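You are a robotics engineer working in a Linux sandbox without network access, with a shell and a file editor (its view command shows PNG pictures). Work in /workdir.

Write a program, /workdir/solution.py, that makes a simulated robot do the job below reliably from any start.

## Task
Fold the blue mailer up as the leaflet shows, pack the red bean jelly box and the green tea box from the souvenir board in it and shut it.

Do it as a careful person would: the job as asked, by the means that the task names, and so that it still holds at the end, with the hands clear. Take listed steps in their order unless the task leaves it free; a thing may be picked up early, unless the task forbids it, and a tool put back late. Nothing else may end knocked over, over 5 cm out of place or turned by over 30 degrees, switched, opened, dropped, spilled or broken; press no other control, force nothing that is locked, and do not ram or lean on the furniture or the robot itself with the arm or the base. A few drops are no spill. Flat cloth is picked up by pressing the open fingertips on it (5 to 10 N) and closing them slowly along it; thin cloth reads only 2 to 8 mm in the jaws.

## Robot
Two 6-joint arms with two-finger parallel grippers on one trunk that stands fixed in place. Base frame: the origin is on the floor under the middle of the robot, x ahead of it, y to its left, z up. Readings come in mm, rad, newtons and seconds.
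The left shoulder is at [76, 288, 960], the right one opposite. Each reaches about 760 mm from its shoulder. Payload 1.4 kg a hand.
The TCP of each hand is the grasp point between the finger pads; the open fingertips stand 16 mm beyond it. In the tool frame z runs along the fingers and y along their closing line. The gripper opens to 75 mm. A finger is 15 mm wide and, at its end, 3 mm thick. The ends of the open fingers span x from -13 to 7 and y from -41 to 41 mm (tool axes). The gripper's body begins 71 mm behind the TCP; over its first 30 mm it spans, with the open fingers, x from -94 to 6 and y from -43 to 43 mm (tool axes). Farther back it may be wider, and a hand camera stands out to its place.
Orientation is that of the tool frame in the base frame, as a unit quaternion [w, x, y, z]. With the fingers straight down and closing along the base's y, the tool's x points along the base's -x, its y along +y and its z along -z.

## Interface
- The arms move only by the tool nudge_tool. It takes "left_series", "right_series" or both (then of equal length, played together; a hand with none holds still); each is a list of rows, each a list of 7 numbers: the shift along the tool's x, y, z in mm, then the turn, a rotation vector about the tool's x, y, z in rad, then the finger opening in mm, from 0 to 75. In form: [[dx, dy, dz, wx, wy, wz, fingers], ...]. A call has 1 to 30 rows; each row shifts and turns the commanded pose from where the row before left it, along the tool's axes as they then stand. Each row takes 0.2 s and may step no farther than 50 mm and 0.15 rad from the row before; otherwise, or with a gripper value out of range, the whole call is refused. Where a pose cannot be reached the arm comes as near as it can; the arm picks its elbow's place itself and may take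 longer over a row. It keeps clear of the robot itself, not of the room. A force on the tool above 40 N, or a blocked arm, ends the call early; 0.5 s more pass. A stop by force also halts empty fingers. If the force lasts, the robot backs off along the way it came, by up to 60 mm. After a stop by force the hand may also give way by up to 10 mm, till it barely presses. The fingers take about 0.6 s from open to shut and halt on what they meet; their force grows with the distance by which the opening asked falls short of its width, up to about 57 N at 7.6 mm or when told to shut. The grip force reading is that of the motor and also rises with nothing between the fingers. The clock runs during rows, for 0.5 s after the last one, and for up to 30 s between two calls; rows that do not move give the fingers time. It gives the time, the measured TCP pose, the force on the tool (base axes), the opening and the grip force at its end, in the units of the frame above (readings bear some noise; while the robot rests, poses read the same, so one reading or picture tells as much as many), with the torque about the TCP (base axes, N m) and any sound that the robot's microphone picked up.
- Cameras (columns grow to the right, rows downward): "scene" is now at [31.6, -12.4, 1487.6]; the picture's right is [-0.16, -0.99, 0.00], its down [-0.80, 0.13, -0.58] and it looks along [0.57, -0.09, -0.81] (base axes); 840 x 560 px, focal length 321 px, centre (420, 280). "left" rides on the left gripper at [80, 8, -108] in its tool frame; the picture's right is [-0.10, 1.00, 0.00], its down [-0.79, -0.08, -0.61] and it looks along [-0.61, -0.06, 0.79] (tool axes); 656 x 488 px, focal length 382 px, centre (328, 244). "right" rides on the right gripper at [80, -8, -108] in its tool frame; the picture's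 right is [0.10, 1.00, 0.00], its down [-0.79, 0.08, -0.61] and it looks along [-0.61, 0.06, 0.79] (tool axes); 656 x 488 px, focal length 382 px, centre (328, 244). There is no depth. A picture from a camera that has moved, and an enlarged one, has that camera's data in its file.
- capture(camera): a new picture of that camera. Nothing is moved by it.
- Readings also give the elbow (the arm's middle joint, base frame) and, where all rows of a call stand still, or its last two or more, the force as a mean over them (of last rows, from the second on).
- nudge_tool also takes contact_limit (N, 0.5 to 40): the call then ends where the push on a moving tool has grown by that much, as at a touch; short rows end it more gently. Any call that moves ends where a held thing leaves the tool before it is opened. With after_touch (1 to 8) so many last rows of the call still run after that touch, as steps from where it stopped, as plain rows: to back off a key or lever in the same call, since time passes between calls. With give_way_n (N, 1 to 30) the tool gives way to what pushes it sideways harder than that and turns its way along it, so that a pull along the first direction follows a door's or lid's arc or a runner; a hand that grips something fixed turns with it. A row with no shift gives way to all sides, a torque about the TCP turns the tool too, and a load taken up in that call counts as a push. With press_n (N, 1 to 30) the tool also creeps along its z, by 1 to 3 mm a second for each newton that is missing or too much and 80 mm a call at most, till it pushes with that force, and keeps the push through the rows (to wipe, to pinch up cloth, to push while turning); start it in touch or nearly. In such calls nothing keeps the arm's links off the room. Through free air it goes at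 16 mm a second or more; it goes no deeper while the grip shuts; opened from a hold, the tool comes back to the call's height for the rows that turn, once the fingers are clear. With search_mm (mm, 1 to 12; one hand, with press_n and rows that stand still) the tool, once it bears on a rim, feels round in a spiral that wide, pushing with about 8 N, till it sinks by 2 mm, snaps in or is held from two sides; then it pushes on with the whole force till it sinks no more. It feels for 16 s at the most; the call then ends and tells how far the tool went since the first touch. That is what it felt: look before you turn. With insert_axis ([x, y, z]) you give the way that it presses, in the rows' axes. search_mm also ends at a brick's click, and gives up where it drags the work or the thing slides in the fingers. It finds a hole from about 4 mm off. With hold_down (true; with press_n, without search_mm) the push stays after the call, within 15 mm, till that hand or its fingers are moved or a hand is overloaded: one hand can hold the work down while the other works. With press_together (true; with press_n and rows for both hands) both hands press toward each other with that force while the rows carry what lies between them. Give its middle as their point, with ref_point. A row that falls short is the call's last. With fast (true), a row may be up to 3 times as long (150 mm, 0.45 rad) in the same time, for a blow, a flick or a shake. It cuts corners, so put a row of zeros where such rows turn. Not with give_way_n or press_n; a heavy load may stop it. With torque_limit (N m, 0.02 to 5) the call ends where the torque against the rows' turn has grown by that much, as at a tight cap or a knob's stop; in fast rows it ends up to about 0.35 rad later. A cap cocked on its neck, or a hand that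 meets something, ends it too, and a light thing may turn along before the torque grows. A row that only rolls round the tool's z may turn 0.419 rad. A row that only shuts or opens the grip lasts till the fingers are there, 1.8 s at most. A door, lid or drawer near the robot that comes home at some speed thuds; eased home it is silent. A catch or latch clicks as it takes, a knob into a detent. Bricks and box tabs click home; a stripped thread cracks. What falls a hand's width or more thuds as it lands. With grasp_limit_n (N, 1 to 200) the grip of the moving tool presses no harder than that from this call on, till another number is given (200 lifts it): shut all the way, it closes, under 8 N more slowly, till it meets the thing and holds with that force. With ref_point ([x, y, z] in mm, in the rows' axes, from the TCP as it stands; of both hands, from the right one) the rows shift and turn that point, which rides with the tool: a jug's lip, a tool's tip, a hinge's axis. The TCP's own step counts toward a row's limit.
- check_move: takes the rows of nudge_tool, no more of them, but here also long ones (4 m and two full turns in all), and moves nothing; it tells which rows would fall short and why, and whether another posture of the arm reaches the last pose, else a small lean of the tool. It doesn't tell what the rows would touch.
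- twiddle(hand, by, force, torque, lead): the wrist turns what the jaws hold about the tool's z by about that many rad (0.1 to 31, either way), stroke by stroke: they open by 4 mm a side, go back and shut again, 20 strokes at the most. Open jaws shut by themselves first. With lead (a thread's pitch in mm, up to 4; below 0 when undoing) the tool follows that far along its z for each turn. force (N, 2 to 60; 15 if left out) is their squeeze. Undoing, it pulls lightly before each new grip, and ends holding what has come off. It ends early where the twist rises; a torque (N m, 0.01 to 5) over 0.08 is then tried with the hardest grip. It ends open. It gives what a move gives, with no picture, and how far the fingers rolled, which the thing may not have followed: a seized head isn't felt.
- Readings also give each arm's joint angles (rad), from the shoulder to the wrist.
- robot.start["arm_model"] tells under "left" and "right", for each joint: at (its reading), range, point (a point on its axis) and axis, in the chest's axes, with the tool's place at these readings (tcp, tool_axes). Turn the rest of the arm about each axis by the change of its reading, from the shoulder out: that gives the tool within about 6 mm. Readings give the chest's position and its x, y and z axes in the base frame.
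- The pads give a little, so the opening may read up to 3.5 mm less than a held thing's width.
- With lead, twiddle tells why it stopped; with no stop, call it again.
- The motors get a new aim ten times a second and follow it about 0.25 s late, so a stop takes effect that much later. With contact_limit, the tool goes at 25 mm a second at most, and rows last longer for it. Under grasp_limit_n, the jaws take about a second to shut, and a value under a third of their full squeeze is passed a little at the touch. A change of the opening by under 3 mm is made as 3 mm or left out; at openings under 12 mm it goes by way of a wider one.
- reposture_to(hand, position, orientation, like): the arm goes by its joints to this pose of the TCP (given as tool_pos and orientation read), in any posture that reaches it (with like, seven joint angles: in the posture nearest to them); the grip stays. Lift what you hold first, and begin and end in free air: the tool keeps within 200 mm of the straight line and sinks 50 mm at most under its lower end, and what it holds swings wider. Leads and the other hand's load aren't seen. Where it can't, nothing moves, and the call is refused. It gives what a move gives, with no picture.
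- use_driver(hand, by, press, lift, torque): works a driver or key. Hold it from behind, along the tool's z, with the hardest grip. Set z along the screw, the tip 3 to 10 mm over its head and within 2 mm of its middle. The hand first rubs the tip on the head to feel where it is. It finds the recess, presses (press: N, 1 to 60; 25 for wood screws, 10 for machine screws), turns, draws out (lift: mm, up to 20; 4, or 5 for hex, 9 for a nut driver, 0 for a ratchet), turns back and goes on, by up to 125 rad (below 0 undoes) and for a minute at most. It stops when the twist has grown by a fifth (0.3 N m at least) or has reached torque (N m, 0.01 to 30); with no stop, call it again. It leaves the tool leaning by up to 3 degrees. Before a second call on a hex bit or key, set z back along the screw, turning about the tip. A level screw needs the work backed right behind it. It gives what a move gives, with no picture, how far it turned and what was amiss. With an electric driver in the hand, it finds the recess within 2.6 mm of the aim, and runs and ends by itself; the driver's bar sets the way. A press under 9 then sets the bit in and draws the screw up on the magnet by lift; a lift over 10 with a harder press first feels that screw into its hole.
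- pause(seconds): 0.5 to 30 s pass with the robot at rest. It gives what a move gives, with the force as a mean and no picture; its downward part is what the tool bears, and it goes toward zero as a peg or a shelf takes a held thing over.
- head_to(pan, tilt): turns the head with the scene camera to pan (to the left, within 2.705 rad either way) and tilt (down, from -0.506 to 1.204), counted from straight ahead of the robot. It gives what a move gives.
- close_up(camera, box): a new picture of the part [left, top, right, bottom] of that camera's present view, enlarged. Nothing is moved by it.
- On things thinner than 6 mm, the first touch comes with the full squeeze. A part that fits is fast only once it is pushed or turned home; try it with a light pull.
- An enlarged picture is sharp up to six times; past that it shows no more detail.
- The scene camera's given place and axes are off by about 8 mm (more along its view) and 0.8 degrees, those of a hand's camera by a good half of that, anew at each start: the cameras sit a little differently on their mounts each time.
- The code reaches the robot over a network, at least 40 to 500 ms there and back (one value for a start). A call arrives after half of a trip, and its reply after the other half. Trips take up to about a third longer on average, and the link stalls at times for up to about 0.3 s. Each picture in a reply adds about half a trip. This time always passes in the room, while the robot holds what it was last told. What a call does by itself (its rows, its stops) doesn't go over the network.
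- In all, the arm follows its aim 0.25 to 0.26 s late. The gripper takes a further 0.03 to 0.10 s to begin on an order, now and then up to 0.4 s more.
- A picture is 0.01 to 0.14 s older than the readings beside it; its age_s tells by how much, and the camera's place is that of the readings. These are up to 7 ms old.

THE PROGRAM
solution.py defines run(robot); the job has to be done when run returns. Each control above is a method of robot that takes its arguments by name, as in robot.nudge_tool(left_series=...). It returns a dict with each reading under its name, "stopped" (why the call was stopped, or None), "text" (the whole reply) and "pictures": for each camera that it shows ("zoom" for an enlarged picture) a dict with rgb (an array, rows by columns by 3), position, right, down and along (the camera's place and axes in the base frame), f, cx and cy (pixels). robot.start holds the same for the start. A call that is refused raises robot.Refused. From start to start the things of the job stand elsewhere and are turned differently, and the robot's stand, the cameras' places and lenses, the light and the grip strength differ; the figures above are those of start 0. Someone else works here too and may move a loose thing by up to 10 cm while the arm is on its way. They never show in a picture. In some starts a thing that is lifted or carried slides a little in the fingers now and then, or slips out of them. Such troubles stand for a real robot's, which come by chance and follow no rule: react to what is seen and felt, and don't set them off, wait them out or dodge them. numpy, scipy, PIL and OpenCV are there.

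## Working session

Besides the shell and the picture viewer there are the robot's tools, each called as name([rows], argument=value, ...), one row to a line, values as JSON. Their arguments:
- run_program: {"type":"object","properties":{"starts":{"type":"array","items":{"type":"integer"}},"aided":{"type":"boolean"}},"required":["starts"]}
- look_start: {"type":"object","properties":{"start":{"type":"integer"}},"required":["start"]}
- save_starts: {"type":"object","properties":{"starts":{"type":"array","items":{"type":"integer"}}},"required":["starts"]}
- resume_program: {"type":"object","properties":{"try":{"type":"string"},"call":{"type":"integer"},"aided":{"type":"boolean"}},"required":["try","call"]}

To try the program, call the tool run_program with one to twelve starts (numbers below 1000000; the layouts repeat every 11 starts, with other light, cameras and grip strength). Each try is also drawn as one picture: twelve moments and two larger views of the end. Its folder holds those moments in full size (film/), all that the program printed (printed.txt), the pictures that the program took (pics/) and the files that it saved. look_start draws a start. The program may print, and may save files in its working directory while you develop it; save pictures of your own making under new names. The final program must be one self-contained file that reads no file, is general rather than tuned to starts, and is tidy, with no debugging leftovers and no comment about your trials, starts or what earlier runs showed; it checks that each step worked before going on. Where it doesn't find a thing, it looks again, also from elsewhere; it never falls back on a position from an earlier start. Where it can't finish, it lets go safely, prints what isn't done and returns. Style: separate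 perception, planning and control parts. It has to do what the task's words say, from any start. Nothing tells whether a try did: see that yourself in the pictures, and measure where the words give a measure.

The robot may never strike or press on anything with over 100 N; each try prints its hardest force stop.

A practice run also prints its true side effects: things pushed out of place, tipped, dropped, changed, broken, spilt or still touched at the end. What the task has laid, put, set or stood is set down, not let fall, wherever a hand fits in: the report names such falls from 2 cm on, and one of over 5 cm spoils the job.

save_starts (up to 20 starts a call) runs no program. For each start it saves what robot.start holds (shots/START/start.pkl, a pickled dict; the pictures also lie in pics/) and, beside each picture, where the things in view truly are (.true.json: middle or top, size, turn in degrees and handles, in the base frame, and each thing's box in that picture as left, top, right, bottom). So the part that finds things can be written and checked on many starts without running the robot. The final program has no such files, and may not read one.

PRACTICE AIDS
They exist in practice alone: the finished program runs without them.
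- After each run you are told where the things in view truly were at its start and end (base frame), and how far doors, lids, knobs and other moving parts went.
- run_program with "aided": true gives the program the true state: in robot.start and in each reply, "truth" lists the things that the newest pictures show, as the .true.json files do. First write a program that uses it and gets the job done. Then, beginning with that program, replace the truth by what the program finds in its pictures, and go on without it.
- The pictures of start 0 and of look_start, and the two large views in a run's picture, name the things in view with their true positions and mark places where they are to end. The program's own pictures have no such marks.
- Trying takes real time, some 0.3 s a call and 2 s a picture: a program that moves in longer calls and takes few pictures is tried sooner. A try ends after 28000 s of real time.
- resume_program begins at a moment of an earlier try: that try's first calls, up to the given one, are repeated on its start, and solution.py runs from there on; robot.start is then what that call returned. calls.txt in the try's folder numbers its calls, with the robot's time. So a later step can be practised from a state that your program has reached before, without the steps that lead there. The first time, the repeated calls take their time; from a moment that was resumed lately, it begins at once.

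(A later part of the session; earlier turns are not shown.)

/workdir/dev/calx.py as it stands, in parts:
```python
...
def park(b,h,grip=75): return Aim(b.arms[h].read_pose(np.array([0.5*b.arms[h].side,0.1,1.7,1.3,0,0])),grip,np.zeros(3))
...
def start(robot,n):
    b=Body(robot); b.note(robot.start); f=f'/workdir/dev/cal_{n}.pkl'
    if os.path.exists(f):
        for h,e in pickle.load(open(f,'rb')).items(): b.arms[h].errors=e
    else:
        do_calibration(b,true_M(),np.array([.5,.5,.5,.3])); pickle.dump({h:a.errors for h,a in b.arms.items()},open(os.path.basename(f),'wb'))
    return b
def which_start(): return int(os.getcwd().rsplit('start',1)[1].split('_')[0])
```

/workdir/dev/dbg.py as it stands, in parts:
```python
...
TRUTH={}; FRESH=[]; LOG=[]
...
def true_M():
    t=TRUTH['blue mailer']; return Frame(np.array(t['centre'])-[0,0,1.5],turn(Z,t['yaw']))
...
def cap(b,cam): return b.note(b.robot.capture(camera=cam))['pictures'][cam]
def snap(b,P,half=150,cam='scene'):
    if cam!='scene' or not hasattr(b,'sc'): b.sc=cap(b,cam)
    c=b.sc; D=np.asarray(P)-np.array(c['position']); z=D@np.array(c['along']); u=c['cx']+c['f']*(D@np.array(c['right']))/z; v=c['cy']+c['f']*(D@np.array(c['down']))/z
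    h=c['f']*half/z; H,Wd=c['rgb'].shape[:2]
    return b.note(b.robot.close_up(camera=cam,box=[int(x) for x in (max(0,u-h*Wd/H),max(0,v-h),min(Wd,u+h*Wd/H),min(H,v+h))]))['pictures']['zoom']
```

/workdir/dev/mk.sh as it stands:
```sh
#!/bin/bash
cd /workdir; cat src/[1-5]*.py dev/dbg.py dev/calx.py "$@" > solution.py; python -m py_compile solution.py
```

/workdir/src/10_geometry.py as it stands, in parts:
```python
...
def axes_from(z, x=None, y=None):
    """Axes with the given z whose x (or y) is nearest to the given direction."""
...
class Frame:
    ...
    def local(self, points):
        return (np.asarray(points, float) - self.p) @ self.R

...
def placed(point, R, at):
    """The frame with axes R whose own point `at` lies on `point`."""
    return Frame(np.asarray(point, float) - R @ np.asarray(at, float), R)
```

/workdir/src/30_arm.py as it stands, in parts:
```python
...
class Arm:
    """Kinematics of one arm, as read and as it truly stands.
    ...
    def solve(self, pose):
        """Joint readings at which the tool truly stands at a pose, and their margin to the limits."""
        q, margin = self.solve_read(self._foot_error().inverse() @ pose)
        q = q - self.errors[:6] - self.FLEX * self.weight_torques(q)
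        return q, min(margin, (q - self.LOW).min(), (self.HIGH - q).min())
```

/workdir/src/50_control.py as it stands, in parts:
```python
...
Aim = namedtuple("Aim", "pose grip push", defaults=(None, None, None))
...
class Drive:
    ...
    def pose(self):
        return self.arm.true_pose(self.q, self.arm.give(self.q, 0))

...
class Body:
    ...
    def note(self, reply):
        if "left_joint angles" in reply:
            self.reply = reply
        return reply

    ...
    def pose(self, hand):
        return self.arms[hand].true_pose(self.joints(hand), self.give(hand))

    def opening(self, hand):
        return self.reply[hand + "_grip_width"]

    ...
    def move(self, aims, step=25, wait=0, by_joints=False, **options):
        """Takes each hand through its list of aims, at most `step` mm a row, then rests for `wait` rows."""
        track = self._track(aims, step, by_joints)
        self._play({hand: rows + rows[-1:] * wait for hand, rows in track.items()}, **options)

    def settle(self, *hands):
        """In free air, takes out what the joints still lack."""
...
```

View /workdir/tmp/a.png

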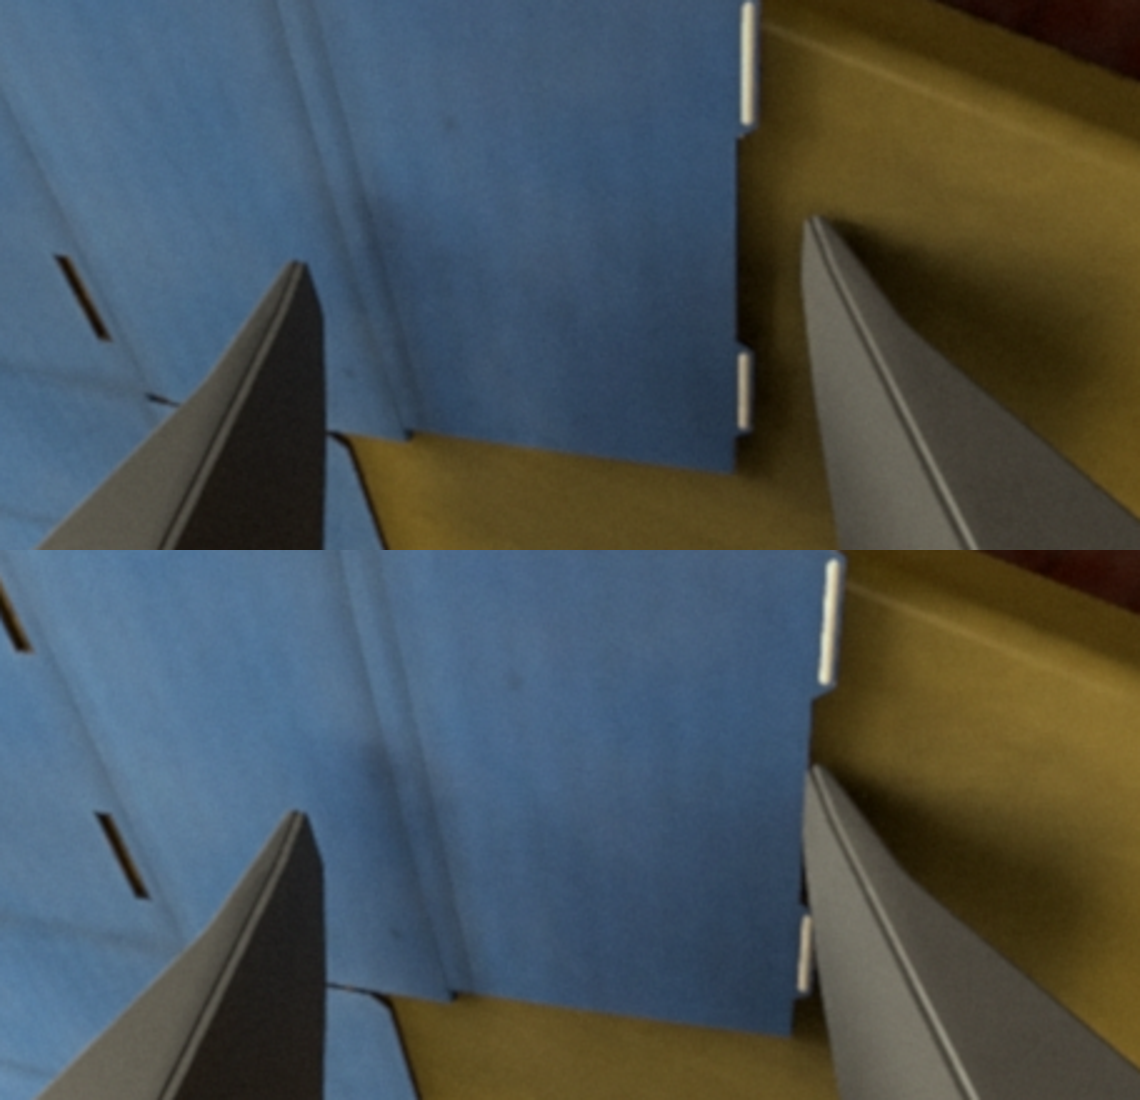

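```bash
cd /workdir; cat > dev/e6.py <<'E'
def run(robot):
    b=start(robot,which_start()); M=true_M(); d=lambda *v:M.R@np.array(v,float); O=np.zeros(3)
    b.note(robot.head_to(pan=0.3,tilt=1.05))
    Rr=axes_from(d(-.45,0.1,-1),x=d(1,-.6,0))
    hold=lambda z: placed(M([40,0,z]),Rr,(0,0,16))
    sd=-1
    b.move({'right':[Aim(hold(60),0)]},by_joints=True); b.move({'right':[Aim(hold(3),0),Aim(None,0,d(0,0,-18))]},step=10)
    for tilt,N in ((4,5),(4,10),(18,10),(32,5)):
        t=math.radians(tilt)
        Rl=axes_from(d(-sd*math.sin(t),0,-math.cos(t)),x=d(0,-1,0)); sg=np.sign(Rl[:,1]@d(sd,0,0)); at=(0,sg*37.5,16)
        L=lambda x,z: placed(M([sd*x,0,z]),Rl,at)
        b.move({'left':[Aim(L(238,40),75,O)]},by_joints=True)
        b.move({'left':[Aim(L(238,10),75),Aim(L(238,1),75,d(0,0,-3))]},step=5)
        b.move({'left':[Aim(L(228.5,1),75,d(0,0,-2)),Aim(None,None,d(-sd*N,0,-2))]},step=3,wait=2)
        def rep(tag):
            cap(b,'left'); print(tag,M.local(b.pose('left')(at)),np.array(b.reply['left_force'])@M.R,[TRUTH['left '+n]['now'] for n in ('outer wall','wall top','inner wall')],TRUTH['blue mailer']['centre'])
        rep(f'== {tilt} {N}')
        for z in (2,3.5,5,7,10,15,22):
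            b.move({'left':[Aim(L(228.5-z*z/270,z),75,d(-sd*N,0,0))]},step=1); rep(z)
            if abs(M.local(b.pose('left')(at))[0])<220: break
        b.move({'left':[Aim(L(238,40),75,O)]})
E
dev/mk.sh dev/e6.py
```

```text
(no output)
```

run_program(starts=[0], aided=true)

```text
start 0: the program crashed; ended at 10 s after 3 calls; force stops 0; side effects: none; picture: runs/012_start0/film.png
truly, at the start (base frame, mm): blue mailer middle [442.0, 122.0, 744.0], turned -74.0 degrees; red bean jelly box middle [491.0, -261.0, 760.0], turned -116.0 degrees; blue mailer inside top [446.0, 123.0, 746.0], turned -74.0 degrees; green tea box middle [579.0, -303.0, 759.0], turned -116.0 degrees; blue mailer front wall middle [357.0, 97.0, 744.0], turned to 0.0 degrees (shut 90.0, open 0.0); blue mailer right front ear middle [390.0, -13.0, 744.0], turned to -0.0 degrees (shut 90.0, open 0.0); blue mailer left front ear middle [326.0, 208.0, 744.0], turned to -0.0 degrees (shut 90.0, open 0.0); blue mailer right outer wall middle [477.0, 1.0, 744.0], turned to -0.0 degrees (shut 90.0, open 0.0); blue mailer left outer wall middle [407.0, 243.0, 744.0], turned to -0.0 degrees (shut 90.0, open 0.0); blue mailer right wall top middle [487.0, -33.0, 744.0], turned to 0.0 degrees (shut 90.0, open 0.0); blue mailer left wall top middle [397.0, 277.0, 744.0], turned to 0.0 degrees (shut 90.0, open 0.0); blue mailer back wall middle [528.0, 147.0, 744.0], turned to -0.0 degrees (shut 90.0, open 0.0); blue mailer right inner wall middle [497.0, -67.0, 744.0], turned to 0.0 degrees (shut 90.0, open 0.0); blue mailer left inner wall middle [387.0, 311.0, 744.0], turned to 0.0 degrees (shut 90.0, open 0.0); blue mailer right back ear middle [558.0, 36.0, 744.0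], turned to 0.0 degrees (shut 90.0, open 0.0); blue mailer left back ear middle [494.0, 257.0, 744.0], turned to 0.0 degrees (shut 90.0, open 0.0)
truly, at the end (base frame, mm): blue mailer middle [442.0, 122.0, 744.0], turned -74.0 degrees; red bean jelly box middle [491.0, -261.0, 760.0], turned -116.0 degrees; blue mailer inside top [446.0, 123.0, 746.0], turned -74.0 degrees; green tea box middle [579.0, -303.0, 759.0], turned -116.0 degrees; blue mailer right outer wall middle [477.0, 1.0, 744.0], turned to -0.0 degrees (shut 90.0, open 0.0); blue mailer right wall top middle [487.0, -33.0, 744.0], turned to 0.0 degrees (shut 90.0, open 0.0); blue mailer right back ear middle [558.0, 36.0, 744.0], turned to 0.0 degrees (shut 90.0, open 0.0); blue mailer right front ear middle [390.0, -13.0, 744.0], turned to -0.0 degrees (shut 90.0, open 0.0); blue mailer right inner wall middle [497.0, -67.0, 744.0], turned to 0.0 degrees (shut 90.0, open 0.0); blue mailer back wall middle [528.0, 147.0, 744.0], turned to -0.0 degrees (shut 90.0, open 0.0); blue mailer front wall middle [357.0, 97.0, 744.0], turned to 0.0 degrees (shut 90.0, open 0.0); blue mailer right lid wing middle [641.0, 70.0, 744.0], turned to 0.0 degrees (shut 90.0, open 0.0); blue mailer lid middle [611.0, 171.0, 744.0], turned to -0.0 degrees (shut 90.0, open 0.0); blue mailer left outer wall middle [407.0, 243.0, 744.0], turned to -0.0 degrees (shut 90.0, open 0.0); blue mailer left back ear middle [494.0, 257.0, 744.0], turned to 0.0 degrees (shut 90.0, open 0.0); blue mailer left front ear middle [326.0, 208.0, 744.0], turned to -0.0 degrees (shut 90.0, open 0.0)
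truly, parts that move: blue mailer front wall turns from 90 (shut) to 0 (open) degrees: 0 at the start, 0 to 0 on the way, 0 at the end; blue mailer right front ear turns from 90 (shut) to 0 (open) degrees: -0 at the start, -0 to -0 on the way, -0 at the end; blue mailer left front ear turns from 90 (shut) to 0 (open) degrees: -0 at the start, -0 to -0 on the way, -0 at the end; blue mailer right outer wall turns from 90 (shut) to 0 (open) degrees: -0 at the start, -0 to -0 on the way, -0 at the end; blue mailer left outer wall turns from 90 (shut) to 0 (open) degrees: -0 at the start, -0 to -0 on the way, -0 at the end; blue mailer right wall top turns from 90 (shut) to 0 (open) degrees: 0 at the start, 0 to 0 on the way, 0 at the end; blue mailer left wall top turns from 90 (shut) to 0 (open) degrees: 0 at the start, 0 to 0 on the way, 0 at the end; blue mailer back wall turns from 90 (shut) to 0 (open) degrees: -0 at the start, -0 to -0 on the way, -0 at the end
Traceback (most recent call last):
  File "solution.py", line 619, in run
    b.move({'right':[Aim(hold(60),0)]},by_joints=True); b.move({'right':[Aim(hold(3),0),Aim(None,0,d(0,0,-18))]},step=10)
    ~~~~~~^^^^^^^^^^^^^^^^^^^^^^^^^^^^^^^^^^^^^^^^^^^^
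  File "solution.py", line 525, in move
    self._play({hand: rows + rows[-1:] * wait for hand, rows in track.items()}, **options)
    ~~~~~~~~~~^^^^^^^^^^^^^^^^^^^^^^^^^^^^^^^^^^^^^^^^^^^^^^^^^^^^^^^^^^^^^^^^^^^^^^^^^^^^
  File "solution.py", line 520, in _play
    raise Trouble("a move ended early: %s" % (reply["stopped"] or reply[short[0]]))
<run_path>.Trouble: a move ended early: row 3 (row 3: the arm would meet the other arm; short by 19.0 mm and 0.035 rad)
```

```bash
cd /workdir; sed -i "s/    b.move({'right':\[Aim(hold(60),0)\]},by_joints=True);/    b.move({'left':[park(b,'left')]},by_joints=True); b.move({'right':[Aim(hold(60),0)]},by_joints=True);/" dev/e6.py; dev/mk.sh dev/e6.py
```

```text
(no output)
```

run_program(starts=[0], aided=true)

```text
start 0: the program ran to its end; ended at 105 s after 77 calls; force stops 0; side effects: parcel is still touched; picture: runs/013_start0/film.png
truly, at the start (base frame, mm): blue mailer middle [442.0, 122.0, 744.0], turned -74.0 degrees; red bean jelly box middle [491.0, -261.0, 760.0], turned -116.0 degrees; blue mailer inside top [446.0, 123.0, 746.0], turned -74.0 degrees; green tea box middle [579.0, -303.0, 759.0], turned -116.0 degrees; blue mailer front wall middle [357.0, 97.0, 744.0], turned to 0.0 degrees (shut 90.0, open 0.0); blue mailer right front ear middle [390.0, -13.0, 744.0], turned to -0.0 degrees (shut 90.0, open 0.0); blue mailer left front ear middle [326.0, 208.0, 744.0], turned to -0.0 degrees (shut 90.0, open 0.0); blue mailer right outer wall middle [477.0, 1.0, 744.0], turned to -0.0 degrees (shut 90.0, open 0.0); blue mailer left outer wall middle [407.0, 243.0, 744.0], turned to -0.0 degrees (shut 90.0, open 0.0); blue mailer right wall top middle [487.0, -33.0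, 744.0], turned to 0.0 degrees (shut 90.0, open 0.0); blue mailer left wall top middle [397.0, 277.0, 744.0], turned to 0.0 degrees (shut 90.0, open 0.0); blue mailer back wall middle [528.0, 147.0, 744.0], turned to -0.0 degrees (shut 90.0, open 0.0); blue mailer right inner wall middle [497.0, -67.0, 744.0], turned to 0.0 degrees (shut 90.0, open 0.0); blue mailer left inner wall middle [387.0, 311.0, 744.0], turned to 0.0 degrees (shut 90.0, open 0.0); blue mailer right back ear middle [558.0, 36.0, 744.0], turned to 0.0 degrees (shut 90.0, open 0.0); blue mailer left back ear middle [494.0, 257.0, 744.0], turned to 0.0 degrees (shut 90.0, open 0.0)
truly, at the end (base frame, mm): blue mailer middle [442.0, 121.0, 744.0], turned -74.0 degrees; blue mailer inside top [446.0, 123.0, 746.0], turned -74.0 degrees; green tea box middle [579.0, -303.0, 759.0], turned -116.0 degrees; blue mailer left inner wall middle [387.0, 311.0, 746.0], turned to 0.1 degrees (shut 90.0, open 0.0); blue mailer right outer wall middle [478.0, 0.0, 744.0], turned to 0.0 degrees (shut 90.0, open 0.0); blue mailer left wall top middle [397.0, 277.0, 745.0], turned to 0.2 degrees (shut 90.0, open 0.0); blue mailer front wall middle [357.0, 97.0, 744.0], turned to 0.0 degrees (shut 90.0, open 0.0); blue mailer back wall middle [528.0, 146.0, 744.0], turned to 0.0 degrees (shut 90.0, open 0.0); blue mailer right front ear middle [390.0, -14.0, 744.0], turned to 0.0 degrees (shut 90.0, open 0.0); blue mailer left outer wall middle [407.0, 242.0, 745.0], turned to 0.6 degrees (shut 90.0, open 0.0); blue mailer right back ear middle [559.0, 36.0, 744.0], turned to 0.0 degrees (shut 90.0, open 0.0); blue mailer right wall top middle [488.0, -34.0, 744.0], turned to -0.0 degrees (shut 90.0, open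 0.0); blue mailer left back ear middle [494.0, 256.0, 744.0], turned to 0.0 degrees (shut 90.0, open 0.0); blue mailer right inner wall middle [497.0, -68.0, 744.0], turned to -0.0 degrees (shut 90.0, open 0.0); blue mailer left front ear middle [326.0, 207.0, 744.0], turned to 0.0 degrees (shut 90.0, open 0.0); blue mailer lid middle [612.0, 171.0, 744.0], turned to -0.0 degrees (shut 90.0, open 0.0)
truly, parts that move: blue mailer front wall turns from 90 (shut) to 0 (open) degrees: 0 at the start, 0 to 0 on the way, 0 at the end; blue mailer right front ear turns from 90 (shut) to 0 (open) degrees: -0 at the start, -0 to -0 on the way, 0 at the end; blue mailer left front ear turns from 90 (shut) to 0 (open) degrees: -0 at the start, -0 to -0 on the way, 0 at the end; blue mailer right outer wall turns from 90 (shut) to 0 (open) degrees: -0 at the start, -0 to -0 on the way, 0 at the end; blue mailer left outer wall turns from 90 (shut) to 0 (open) degrees: -0 at the start, -0 to 5.1 on the way, 0.6 at the end; blue mailer right wall top turns from 90 (shut) to 0 (open) degrees: 0 at the start, 0 to 0 on the way, -0 at the end; blue mailer left wall top turns from 90 (shut) to 0 (open) degrees: 0 at the start, -0.1 to 8.5 on the way, 0.2 at the end; blue mailer back wall turns from 90 (shut) to 0 (open) degrees: -0 at the start, -0 to -0 on the way, 0 at the end
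== 4 5 [-226.8   -4.2    0.3] [-5.6 -4.1  2.2] [0.0, -0.0, -0.0] [442.0, 122.0, 744.0]
2 [-226.7   -3.5    0.3] [-4.6 -0.  -2.2] [0.1, -0.0, -0.0] [442.0, 122.0, 744.0]
3.5 [-226.6   -3.3    2.6] [-4.4  0.3 -2.1] [0.9, -0.0, 0.0] [442.0, 122.0, 744.0]
5 [-226.8   -4.     4. ] [-4.8  0.  -2.5] [1.6, 0.1, 0.0] [442.0, 122.0, 744.0]
7 [-226.6   -3.2    6.3] [-3.8 -0.4 -3.4] [2.0, 0.6, 0.3] [442.0, 122.0, 744.0]
10 [-226.6   -3.5    9.2] [-4.4 -1.3 -2.8] [2.7, 1.3, 1.0] [442.0, 122.0, 744.0]
15 [-226.    -3.5   13.1] [-5.1  0.1 -1.7] [3.4, 2.2, 1.9] [442.0, 122.0, 744.0]
22 [-224.5   -3.6   21.9] [-4.9 -0.4 -2.6] [5.1, 4.2, 3.9] [442.0, 122.0, 744.0]
== 4 10 [-225.5   -3.2    0.1] [-8.7 -2.8  2.7] [-0.0, 0.4, 0.6] [442.0, 122.0, 744.0]
2 [-225.6   -2.8    1.2] [-5.3  5.3 -2.6] [0.5, 0.4, 0.6] [442.0, 122.0, 744.0]
3.5 [-224.9   -2.4    4.7] [-8.1 -0.4 -3. ] [1.8, 0.4, 0.6] [442.0, 122.0, 744.0]
5 [-224.9   -2.1    6. ] [-7.5 -0.4 -1.8] [2.2, 1.3, 1.0] [442.0, 122.0, 744.0]
7 [-224.9   -2.3    8.2] [-7.6 -0.2 -1.9] [2.3, 2.2, 1.9] [442.0, 122.0, 744.0]
10 [-224.3   -2.6   11.3] [-8.2 -0.3 -2. ] [2.7, 3.2, 2.9] [442.0, 122.0, 744.0]
15 [-223.9   -2.2   16.7] [-7.5  0.5 -1.7] [2.8, 5.4, 5.1] [442.0, 122.0, 744.0]
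22 [-221.5   -2.7   23.4] [-7.2 -0.7 -1.4] [2.7, 8.5, 8.4] [442.0, 122.0, 744.0]
== 18 10 [-224.8   -0.5    0.8] [-8.4 -2.4  6.1] [-0.0, 0.0, 0.1] [442.0, 122.0, 744.0]
2 [-224.7   -0.2    1.2] [-8.9  1.8  1.3] [0.0, 0.0, 0.1] [442.0, 121.0, 744.0]
3.5 [-224.7   -0.2    1.5] [-8.2  0.7 -2.6] [0.2, 0.0, 0.1] [442.0, 121.0, 744.0]
5 [-224.7    0.5    4. ] [-7.9 -1.7 -2.5] [1.1, 0.0, 0.1] [442.0, 121.0, 744.0]
7 [-224.8   -0.4    7.3] [-7.8  1.8 -2.9] [1.8, 1.0, 0.8] [442.0, 121.0, 744.0]
10 [-224.8   -0.3   10.4] [-7.2 -1.1 -1.2] [1.8, 2.4, 2.2] [442.0, 121.0, 744.0]
15 [-224.1    0.3   14.7] [-7.3  0.  -3.2] [1.9, 4.1, 3.8] [442.0, 121.0, 744.0]
22 [-222.3   -0.3   22.8] [-7.2 -1.1 -2.1] [2.0, 7.8, 7.6] [442.0, 121.0, 744.0]
== 32 5 [-226.2   -0.6    1.6] [-3.9  1.7  0.8] [0.0, -0.1, 0.1] [442.0, 121.0, 744.0]
2 [-226.3   -0.6    2.2] [-3.9  3.7 -0.8] [0.0, -0.1, 0.1] [442.0, 121.0, 744.0]
3.5 [-226.2   -1.6    2.4] [-4.   2.2 -1.7] [0.2, -0.1, 0.1] [442.0, 121.0, 744.0]
5 [-226.2   -1.3    3.3] [-4.   0.7 -2.3] [0.5, -0.1, 0.1] [442.0, 121.0, 744.0]
7 [-226.3   -0.2    5.3] [-3.1  0.5 -2.6] [0.9, 0.2, 0.1] [442.0, 121.0, 744.0]
10 [-215.2   -1.4   11.2] [-0.5 -1.2 -2.2] [0.6, 0.2, 0.1] [442.0, 121.0, 744.0]
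```

```bash
cd /workdir; cat > dev/e7.py <<'E'
def run(robot):
    b=start(robot,which_start()); M=true_M(); d=lambda *v:M.R@np.array(v,float); O=np.zeros(3)
    b.note(robot.head_to(pan=0.3,tilt=1.05))
    Rr=axes_from(d(-.6,0.0,-1),x=d(1,-.6,0))
    hold=lambda z: placed(M([85,-25,z]),Rr,(0,0,16))
    b.move({'left':[park(b,'left')]},by_joints=True); b.move({'right':[Aim(hold(60),0)]},by_joints=True); b.move({'right':[Aim(hold(3),0),Aim(None,0,d(0,0,-20))]},step=10)
    def Rl(t): 
        t=math.radians(t); return axes_from(d(0,math.sin(t),-math.cos(t)),x=d(-1,0,0))
    sg=np.sign(Rl(0)[:,1]@d(0,-1,0)); at=(0,sg*37.5,16)
    L=lambda y,z,t=4: placed(M([-55,y,z]),Rl(t),at)
    def rep(tag):
        cap(b,'left'); print(tag,M.local(b.pose('left')(at)),np.array(b.reply['left_force'])@M.R,TRUTH['front wall']['now'],TRUTH['front wall'].get('pivot'),TRUTH['blue mailer']['centre'],TRUTH['blue mailer'].get('tilt'))
    b.move({'left':[Aim(L(-132,40),75,O)]},by_joints=True)
    b.move({'left':[Aim(L(-132,-6),75)]},step=8)
    def arc(a,r=58,N=0):
        c,s=math.cos(math.radians(a)),math.sin(math.radians(a)); return Aim(L(-56.5-r*c-1.5*s,1.5+r*s-1.5*c),75,d(0,N*c,-N*s))
    b.move({'left':[Aim(L(-122,-6),75,d(0,7,0))]},step=3,wait=1); rep('in')
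    for a in (5,10,20,30,45,60):
        c,s=math.cos(math.radians(a)),math.sin(math.radians(a))
        b.move({'left':[Aim(L(-56.5-65.5*c-1.5*s,1.5+65.5*s-1.5*c-6),75,d(0,6,2*c))]},step=2); rep(a)
    b.move({'left':[Aim(L(-125,50),75,O)]},step=5,wait=2); rep('rel')
    for a in (75,90,105,120,135):
        b.move({'left':[Aim(L(-125,30),75,O)]},step=10)
        c,s=math.cos(math.radians(a)),math.sin(math.radians(a))
        z=50 if a>90 else 40
        b.move({'left':[Aim(L(-125,z),75,O),Aim(L(-56.5-(65.5*c if a>90 else z*c/s)-1.5*s,z if a<130 else 40),75,d(0,4,0))]},step=8,wait=1); rep(a)
        b.move({'left':[Aim(L(-125,z),75,O)]},step=10,wait=2); rep('rel')
    b.note(robot.pause(seconds=20)); rep('later')
E
dev/mk.sh dev/e7.py
```

```text
(no output)
```

run_program(starts=[0], aided=true)

```text
start 0: the program crashed; ended at 37 s after 17 calls; force stops 1, the hardest at 40 N; side effects: parcel is still touched; picture: runs/014_start0/film.png
truly, at the start (base frame, mm): blue mailer middle [442.0, 122.0, 744.0], turned -74.0 degrees; red bean jelly box middle [491.0, -261.0, 760.0], turned -116.0 degrees; blue mailer inside top [446.0, 123.0, 746.0], turned -74.0 degrees; green tea box middle [579.0, -303.0, 759.0], turned -116.0 degrees; blue mailer front wall middle [357.0, 97.0, 744.0], turned to 0.0 degrees (shut 90.0, open 0.0); blue mailer right front ear middle [390.0, -13.0, 744.0], turned to -0.0 degrees (shut 90.0, open 0.0); blue mailer left front ear middle [326.0, 208.0, 744.0], turned to -0.0 degrees (shut 90.0, open 0.0); blue mailer right outer wall middle [477.0, 1.0, 744.0], turned to -0.0 degrees (shut 90.0, open 0.0); blue mailer left outer wall middle [407.0, 243.0, 744.0], turned to -0.0 degrees (shut 90.0,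 open 0.0); blue mailer right wall top middle [487.0, -33.0, 744.0], turned to 0.0 degrees (shut 90.0, open 0.0); blue mailer left wall top middle [397.0, 277.0, 744.0], turned to 0.0 degrees (shut 90.0, open 0.0); blue mailer back wall middle [528.0, 147.0, 744.0], turned to -0.0 degrees (shut 90.0, open 0.0); blue mailer right inner wall middle [497.0, -67.0, 744.0], turned to 0.0 degrees (shut 90.0, open 0.0); blue mailer left inner wall middle [387.0, 311.0, 744.0], turned to 0.0 degrees (shut 90.0, open 0.0); blue mailer right back ear middle [558.0, 36.0, 744.0], turned to 0.0 degrees (shut 90.0, open 0.0); blue mailer left back ear middle [494.0, 257.0, 744.0], turned to 0.0 degrees (shut 90.0, open 0.0)
truly, at the end (base frame, mm): blue mailer middle [452.0, 123.0, 744.0], turned -80.0 degrees; blue mailer inside top [456.0, 124.0, 746.0], turned -80.0 degrees; green tea box middle [579.0, -303.0, 759.0], turned -116.0 degrees; blue mailer right outer wall middle [475.0, -1.0, 745.0], turned to 0.7 degrees (shut 90.0, open 0.0); blue mailer right front ear middle [387.0, -6.0, 745.0], turned to 1.0 degrees (shut 90.0, open 0.0); blue mailer right wall top middle [482.0, -36.0, 745.0], turned to 0.1 degrees (shut 90.0, open 0.0); blue mailer front wall middle [365.0, 107.0, 744.0], turned to 0.0 degrees (shut 90.0, open 0.0); blue mailer left front ear middle [345.0, 220.0, 744.0], turned to -0.0 degrees (shut 90.0, open 0.0); blue mailer right inner wall middle [488.0, -71.0, 746.0], turned to 0.1 degrees (shut 90.0, open 0.0); blue mailer right back ear middle [559.0, 26.0, 745.0], turned to 1.1 degrees (shut 90.0, open 0.0); blue mailer left outer wall middle [430.0, 247.0, 745.0], turned to 0.7 degrees (shut 90.0, open 0.0); blue mailer left wall top middle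 [423.0, 282.0, 745.0], turned to -0.8 degrees (shut 90.0, open 0.0); blue mailer back wall middle [540.0, 139.0, 744.0], turned to -0.0 degrees (shut 90.0, open 0.0); blue mailer left inner wall middle [417.0, 317.0, 745.0], turned to -0.6 degrees (shut 90.0, open 0.0); blue mailer left back ear middle [518.0, 252.0, 744.0], turned to -0.0 degrees (shut 90.0, open 0.0); blue mailer right lid wing middle [645.0, 51.0, 745.0], turned to 0.8 degrees (shut 90.0, open 0.0)
truly, parts that move: blue mailer front wall turns from 90 (shut) to 0 (open) degrees: 0 at the start, 0 to 8.6 on the way, 0 at the end; blue mailer right front ear turns from 90 (shut) to 0 (open) degrees: -0 at the start, -0 to 7.3 on the way, 1 at the end; blue mailer left front ear turns from 90 (shut) to 0 (open) degrees: -0 at the start, -0 to -0 on the way, -0 at the end; blue mailer right outer wall turns from 90 (shut) to 0 (open) degrees: -0 at the start, -0 to 8.5 on the way, 0.7 at the end; blue mailer left outer wall turns from 90 (shut) to 0 (open) degrees: -0 at the start, -0.1 to 0.7 on the way, 0.7 at the end; blue mailer right wall top turns from 90 (shut) to 0 (open) degrees: 0 at the start, 0 to 0.1 on the way, 0.1 at the end; blue mailer left wall top turns from 90 (shut) to 0 (open) degrees: 0 at the start, -0.8 to 0 on the way, -0.8 at the end; blue mailer back wall turns from 90 (shut) to 0 (open) degrees: -0 at the start, -0.1 to 1.3 on the way, -0 at the end
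in [ -60.2 -112.6   -2.8] [-4.9 -6.3  1.1] 0.6 [392.0, 108.0, 744.0] [447.0, 122.0, 744.0] 0
5 [ -59.4 -111.3    6.3] [ 0.3 -1.4 -4.2] 4.0 [392.0, 109.0, 746.0] [447.0, 122.0, 746.0] 1
10 [ -59.9 -111.    10.4] [-0.8 -2.7 -3.8] 4.7 [392.0, 109.0, 749.0] [447.0, 122.0, 749.0] 3
20 [ -59.4 -110.8   20.1] [ 0.1 -4.  -4. ] 6.7 [393.0, 109.0, 753.0] [448.0, 121.0, 753.0] 6
30 [ -58.2 -108.9   29.7] [ 0.8 -5.  -4.8] 8.6 [393.0, 109.0, 758.0] [448.0, 121.0, 758.0] 8
Traceback (most recent call last):
  File "solution.py", line 632, in run
    b.move({'left':[Aim(L(-56.5-65.5*c-1.5*s,1.5+65.5*s-1.5*c-6),75,d(0,6,2*c))]},step=2); rep(a)
    ~~~~~~^^^^^^^^^^^^^^^^^^^^^^^^^^^^^^^^^^^^^^^^^^^^^^^^^^^^^^^^^^^^^^^^^^^^^^^^^^^^^^^
  File "solution.py", line 525, in move
    self._play({hand: rows + rows[-1:] * wait for hand, rows in track.items()}, **options)
    ~~~~~~~~~~^^^^^^^^^^^^^^^^^^^^^^^^^^^^^^^^^^^^^^^^^^^^^^^^^^^^^^^^^^^^^^^^^^^^^^^^^^^^
  File "solution.py", line 520, in _play
    raise Trouble("a move ended early: %s" % (reply["stopped"] or reply[short[0]]))
<run_path>.Trouble: a move ended early: stopped in row 8 (right hand): the force on the tool passed its limit at 40 N (the readings are from after the stop); the commanded pose is now the measured one
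```

```bash
cd /workdir; cat > dev/off.py <<'E'
import glob
for f in sorted(glob.glob('/workdir/src/[1-5]*.py')): exec(compile(open(f).read(),f,'exec'))
np.set_printoptions(precision=1, suppress=True, linewidth=200)
E
cat > tmp/r.py <<'E'
exec(open('/workdir/dev/off.py').read())
A=Arm('left')
for z in (0,65):
  for roll in (0,90):
    print('z',z,'roll',roll)
    for r in range(200,701,50):
        ok=[t for t in range(-90,91,3) if A.solve(placed([60+r,300,742+z],axes_from([math.sin(math.radians(t)),0,-math.cos(math.radians(t))],**({'y':Y} if roll==0 else {'x':Y})),(0,0,16)))[1]>0.02]
        ok2=[t for t in range(-90,91,3) if A.solve(placed([60+r,300,742+z],axes_from([0,math.sin(math.radians(t)),-math.cos(math.radians(t))],**({'x':-X} if roll==0 else {'y':X})),(0,0,16)))[1]>0.02]
        print('  ',r,(min(ok),max(ok)) if ok else None,'side',(min(ok2),max(ok2)) if ok2 else None,end=';')
    print()
E
python tmp/r.py
```

```text
z 0 roll 0
   200 (-57, 30) side (-81, 81);   250 (-48, 42) side (-75, 75);   300 (-36, 54) side (-72, 72);   350 (-27, 60) side (-69, 69);   400 (-18, 63) side (-60, 60);   450 (-9, 69) side (-48, 48);   500 (3, 75) side None;   550 (15, 81) side None;   600 (27, 87) side None;   650 (36, 90) side None;   700 (51, 90) side None;
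z 0 roll 90
   200 (-60, 21) side (-36, 84);   250 (-48, 33) side (-42, 81);   300 (-42, 48) side (-45, 75);   350 (-33, 54) side (-48, 72);   400 (-24, 60) side (-51, 66);   450 (-15, 66) side (-54, 57);   500 (-6, 72) side (-51, 36);   550 (6, 78) side None;   600 (18, 87) side None;   650 (27, 90) side None;   700 (42, 90) side None;
z 65 roll 0
   200 (-51, 36) side (-78, 78);   250 (-42, 45) side (-72, 72);   300 (-33, 57) side (-69, 69);   350 (-24, 66) side (-66, 66);   400 (-15, 72) side (-57, 57);   450 (-6, 75) side (-42, 42);   500 (6, 81) side None;   550 (18, 84) side None;   600 (27, 90) side None;   650 (39, 90) side None;   700 (51, 90) side None;
z 65 roll 90
   200 (-51, 30) side (-36, 84);   250 (-42, 36) side (-42, 78);   300 (-36, 48) side (-45, 72);   350 (-27, 60) side (-48, 69);   400 (-21, 66) side (-51, 63);   450 (-12, 69) side (-54, 54);   500 (-3, 75) side (-42, 33);   550 (6, 81) side None;   600 (18, 87) side None;   650 (30, 90) side None;   700 (42, 90) side None;
```

```bash
cd /workdir; cat > dev/e7.py <<'E'
def run(robot):
    b=start(robot,which_start()); M=true_M(); d=lambda *v:M.R@np.array(v,float); O=np.zeros(3)
    b.note(robot.head_to(pan=0.3,tilt=1.05))
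    def Rl(t): 
        t=math.radians(t); return axes_from(d(0,-math.sin(t),-math.cos(t)),x=d(-1,0,0))
    sg=np.sign(Rl(0)[:,1]@d(0,1,0)); x0=-45
    L=lambda y,z,t,g: placed(M([x0,y,z]),Rl(t),(0,sg*(g/2+1),16))
    def rep(tag):
        cap(b,'left'); g=b.opening('left'); P=b.pose('left')
        print(tag,M.local(P([0,sg*g/2,16])),M.local(P([0,-sg*g/2,16])),'tilt %.1f'%math.degrees(math.asin(-P.R[:,2]@d(0,1,0))),g,np.array(b.reply['left_force'])@M.R,TRUTH['front wall']['now'],TRUTH['blue mailer']['centre'],TRUTH['blue mailer'].get('tilt'))
    b.move({'left':[Aim(L(-49,40,-4,75),75,O)]},by_joints=True)
    b.move({'left':[Aim(L(-49,8,-4,75),75)]},step=8); b.settle('left')
    b.move({'left':[Aim(L(-49,3,-4,75),75),Aim(None,75,d(0,0,-10))]},step=3,wait=1); rep('down')
    b.move({'left':[Aim(L(-49,3,-4,72),0)]},wait=5,grasp_limit_n=6); rep('grip')
    for t in (0,5,10,15,20,25,29):
        b.move({'left':[Aim(L(-49,3,t,b.opening('left')),0)]},step=5); rep(t)
    for n in (10,15):
        b.move({'left':[Aim(L(-51,3,29,b.opening('left')),0)]},wait=2,grasp_limit_n=n); rep(f'N{n}')
    for i in range(4):
        b.move({'left':[Aim(L(-53,3,25,b.opening('left')),0)]},wait=2); rep(f'i{i}')
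    snap(b,M([0,-60,30]),150)
    b.move({'left':[Aim(L(-53,3,10,75),75)]},wait=2,grasp_limit_n=200); rep('open')
    b.move({'left':[Aim(L(-53,100,10,75),75,O)]},wait=2); rep('rel'); snap(b,M([0,-60,30]),150)
    b.note(robot.pause(seconds=20)); rep('later')
E
dev/mk.sh dev/e7.py
```

```text
(no output)
```

run_program(starts=[0], aided=true)

```text
start 0: the program ran to its end; ended at 73 s after 44 calls; force stops 0; side effects: none; picture: runs/015_start0/film.png
truly, at the start (base frame, mm): blue mailer middle [442.0, 122.0, 744.0], turned -74.0 degrees; red bean jelly box middle [491.0, -261.0, 760.0], turned -116.0 degrees; blue mailer inside top [446.0, 123.0, 746.0], turned -74.0 degrees; green tea box middle [579.0, -303.0, 759.0], turned -116.0 degrees; blue mailer front wall middle [357.0, 97.0, 744.0], turned to 0.0 degrees (shut 90.0, open 0.0); blue mailer right front ear middle [390.0, -13.0, 744.0], turned to -0.0 degrees (shut 90.0, open 0.0); blue mailer left front ear middle [326.0, 208.0, 744.0], turned to -0.0 degrees (shut 90.0, open 0.0); blue mailer right outer wall middle [477.0, 1.0, 744.0], turned to -0.0 degrees (shut 90.0, open 0.0); blue mailer left outer wall middle [407.0, 243.0, 744.0], turned to -0.0 degrees (shut 90.0, open 0.0); blue mailer right wall top middle [487.0, -33.0, 744.0], turned to 0.0 degrees (shut 90.0, open 0.0); blue mailer left wall top middle [397.0, 277.0, 744.0], turned to 0.0 degrees (shut 90.0, open 0.0); blue mailer back wall middle [528.0, 147.0, 744.0], turned to -0.0 degrees (shut 90.0, open 0.0); blue mailer right inner wall middle [497.0, -67.0, 744.0], turned to 0.0 degrees (shut 90.0, open 0.0); blue mailer left inner wall middle [387.0, 311.0, 744.0], turned to 0.0 degrees (shut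 90.0, open 0.0); blue mailer right back ear middle [558.0, 36.0, 744.0], turned to 0.0 degrees (shut 90.0, open 0.0); blue mailer left back ear middle [494.0, 257.0, 744.0], turned to 0.0 degrees (shut 90.0, open 0.0)
truly, at the end (base frame, mm): blue mailer middle [443.0, 125.0, 744.0], turned -74.0 degrees; red bean jelly box middle [491.0, -261.0, 760.0], turned -116.0 degrees; blue mailer inside top [447.0, 126.0, 746.0], turned -74.0 degrees; green tea box middle [579.0, -303.0, 759.0], turned -116.0 degrees; blue mailer front wall middle [358.0, 101.0, 744.0], turned to 0.0 degrees (shut 90.0, open 0.0); blue mailer left front ear middle [328.0, 212.0, 744.0], turned to 0.0 degrees (shut 90.0, open 0.0); blue mailer left outer wall middle [409.0, 246.0, 744.0], turned to 0.0 degrees (shut 90.0, open 0.0); blue mailer right front ear middle [391.0, -10.0, 744.0], turned to 0.0 degrees (shut 90.0, open 0.0); blue mailer left wall top middle [399.0, 281.0, 744.0], turned to -0.0 degrees (shut 90.0, open 0.0); blue mailer back wall middle [529.0, 150.0, 744.0], turned to -0.0 degrees (shut 90.0, open 0.0); blue mailer left inner wall middle [389.0, 315.0, 744.0], turned to 0.0 degrees (shut 90.0, open 0.0); blue mailer right outer wall middle [478.0, 4.0, 744.0], turned to 0.0 degrees (shut 90.0, open 0.0); blue mailer left back ear middle [496.0, 260.0, 744.0], turned to 0.0 degrees (shut 90.0, open 0.0); blue mailer right wall top middle [488.0, -31.0, 744.0], turned to 0.0 degrees (shut 90.0, open 0.0); blue mailer right back ear middle [559.0, 39.0, 744.0], turned to 0.0 degrees (shut 90.0, open 0.0); blue mailer right inner wall middle [498.0, -64.0, 744.0], turned to 0.0 degrees (shut 90.0, open 0.0)
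truly, parts that move: blue mailer front wall turns from 90 (shut) to 0 (open) degrees: 0 at the start, 0 to 13.4 on the way, 0 at the end; blue mailer right front ear turns from 90 (shut) to 0 (open) degrees: -0 at the start, -0 to -0 on the way, 0 at the end; blue mailer left front ear turns from 90 (shut) to 0 (open) degrees: -0 at the start, -0 to -0 on the way, 0 at the end; blue mailer right outer wall turns from 90 (shut) to 0 (open) degrees: -0 at the start, -0 to -0 on the way, 0 at the end; blue mailer left outer wall turns from 90 (shut) to 0 (open) degrees: -0 at the start, -0 to -0 on the way, 0 at the end; blue mailer right wall top turns from 90 (shut) to 0 (open) degrees: 0 at the start, 0 to 0 on the way, 0 at the end; blue mailer left wall top turns from 90 (shut) to 0 (open) degrees: 0 at the start, 0 to 0 on the way, -0 at the end; blue mailer back wall turns from 90 (shut) to 0 (open) degrees: -0 at the start, -0 to -0 on the way, -0 at the end
down [-45.5 -51.4   2.5] [ -45.8 -126.1   -2.5] tilt -3.8 74.8 [-3.  -2.1  9.7] 0.0 [442.0, 122.0, 744.0] 0
grip [-45.5 -58.7   2. ] [ -45.6 -120.7   -1.1] tilt -2.9 62.0 [ 0.  -4.   8.1] 0.3 [443.0, 122.0, 744.0] 0
0 [-45.5 -58.1   2.2] [ -45.5 -120.1    4.1] tilt 1.8 62.0 [-5.1 -6.   9.6] 5.0 [443.0, 122.0, 744.0] 0
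5 [-45.8 -57.6   2.1] [ -45.7 -119.2    9.7] tilt 7.1 62.0 [-2.2 -5.6  7.8] 10.0 [443.0, 122.0, 744.0] 0
10 [-45.8 -57.6   2.3] [ -45.5 -118.3   14.9] tilt 11.7 62.0 [-3.1 -5.4  8.5] 13.4 [443.0, 122.0, 744.0] 0
15 [-45.4 -63.4   3. ] [ -45.3 -103.3   14.8] tilt 16.4 41.6 [-3.5 -4.9  7.9] 0.0 [439.0, 121.0, 744.0] 0
20 [-43.1 -73.4   3.7] [-43.1 -73.4   3.7] tilt 21.6 0.0 [-3.1 -5.4  4.8] 0.0 [436.0, 120.0, 744.0] 0
25 [-45.6 -67.6   2.9] [-45.6 -67.6   2.9] tilt 29.3 0.0 [-4.1 -7.8  5.1] 0.0 [440.0, 123.0, 744.0] 0
29 [-45.5 -65.6   3.3] [-45.5 -65.6   3.3] tilt 33.0 0.0 [-2.8 -7.   5.9] 0.0 [441.0, 123.0, 744.0] 0
N10 [-45.1 -65.8   2.9] [-45.1 -65.8   2.9] tilt 32.9 0.0 [0.8 2.9 3.1] 0.0 [441.0, 123.0, 744.0] 0
N15 [-45.1 -65.8   2.9] [-45.1 -65.8   2.9] tilt 32.9 0.0 [1.9 2.5 3.9] 0.0 [441.0, 123.0, 744.0] 0
i0 [-45.4 -65.6   2.8] [-45.4 -65.6   2.8] tilt 28.2 0.0 [4.5 4.7 5.2] 0.0 [441.0, 123.0, 744.0] 0
i1 [-45.4 -65.6   2.8] [-45.4 -65.6   2.8] tilt 28.2 0.0 [4.2 5.1 3.6] 0.0 [441.0, 123.0, 744.0] 0
i2 [-45.4 -65.6   2.8] [-45.4 -65.6   2.8] tilt 28.2 0.0 [4.3 4.6 4.4] 0.0 [441.0, 123.0, 744.0] 0
i3 [-45.4 -65.6   2.8] [-45.4 -65.6   2.8] tilt 28.2 0.0 [4.  5.2 4.1] 0.0 [441.0, 123.0, 744.0] 0
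open [-45.8 -63.2   3.1] [ -44.9 -136.    18.5] tilt 11.9 74.4 [3.  2.2 6.2] 0.0 [443.0, 125.0, 744.0] 0
rel [-40.6 -53.5 105.1] [ -40.6 -127.1  118.1] tilt 10.0 74.8 [-1.  -1.5 -3.1] 0.0 [443.0, 125.0, 744.0] 0
later [-41.1 -53.9 104.7] [ -41.1 -127.6  117.7] tilt 10.1 74.8 [-0.2 -0.8 -3.2] 0.0 [443.0, 125.0, 744.0] 0
```

```bash
cd /workdir; python - <<'E'
s=open('dev/e7.py').read()
a=s.index("    b.move({'left':[Aim(L(-49,3,-4,75),75),")
s=s[:a]+'''    b.move({'left':[Aim(L(-49,3,-4,75),75),Aim(None,75,d(0,0,-18))]},step=3,wait=1); rep('down')
    b.move({'left':[Aim(L(-51,3,-4,68),68)]},wait=2); rep('grip')
    for t in (0,4,8,12,16,20,25,29):
        b.move({'left':[Aim(L(-51,3,t,68),68)]},step=5); rep(t)
    for g in (62,56,50,40,30,20,10,0):
        b.move({'left':[Aim(L(-52,3,29*max(0,g-10)/52,g),g)]},step=5,wait=1); rep(f'g{g}')
    snap(b,M([0,-60,30]),150)
    b.move({'left':[Aim(L(-53,3,0,0),0,O),Aim(None,75)]},wait=3); rep('open')
    b.move({'left':[Aim(L(-53,100,0,0),75,O)]},wait=2); rep('rel'); snap(b,M([0,-60,30]),150)
    b.note(robot.pause(seconds=20)); rep('later')
'''
open('dev/e7.py','w').write(s)
E
dev/mk.sh dev/e7.py
```

```text
(no output)
```

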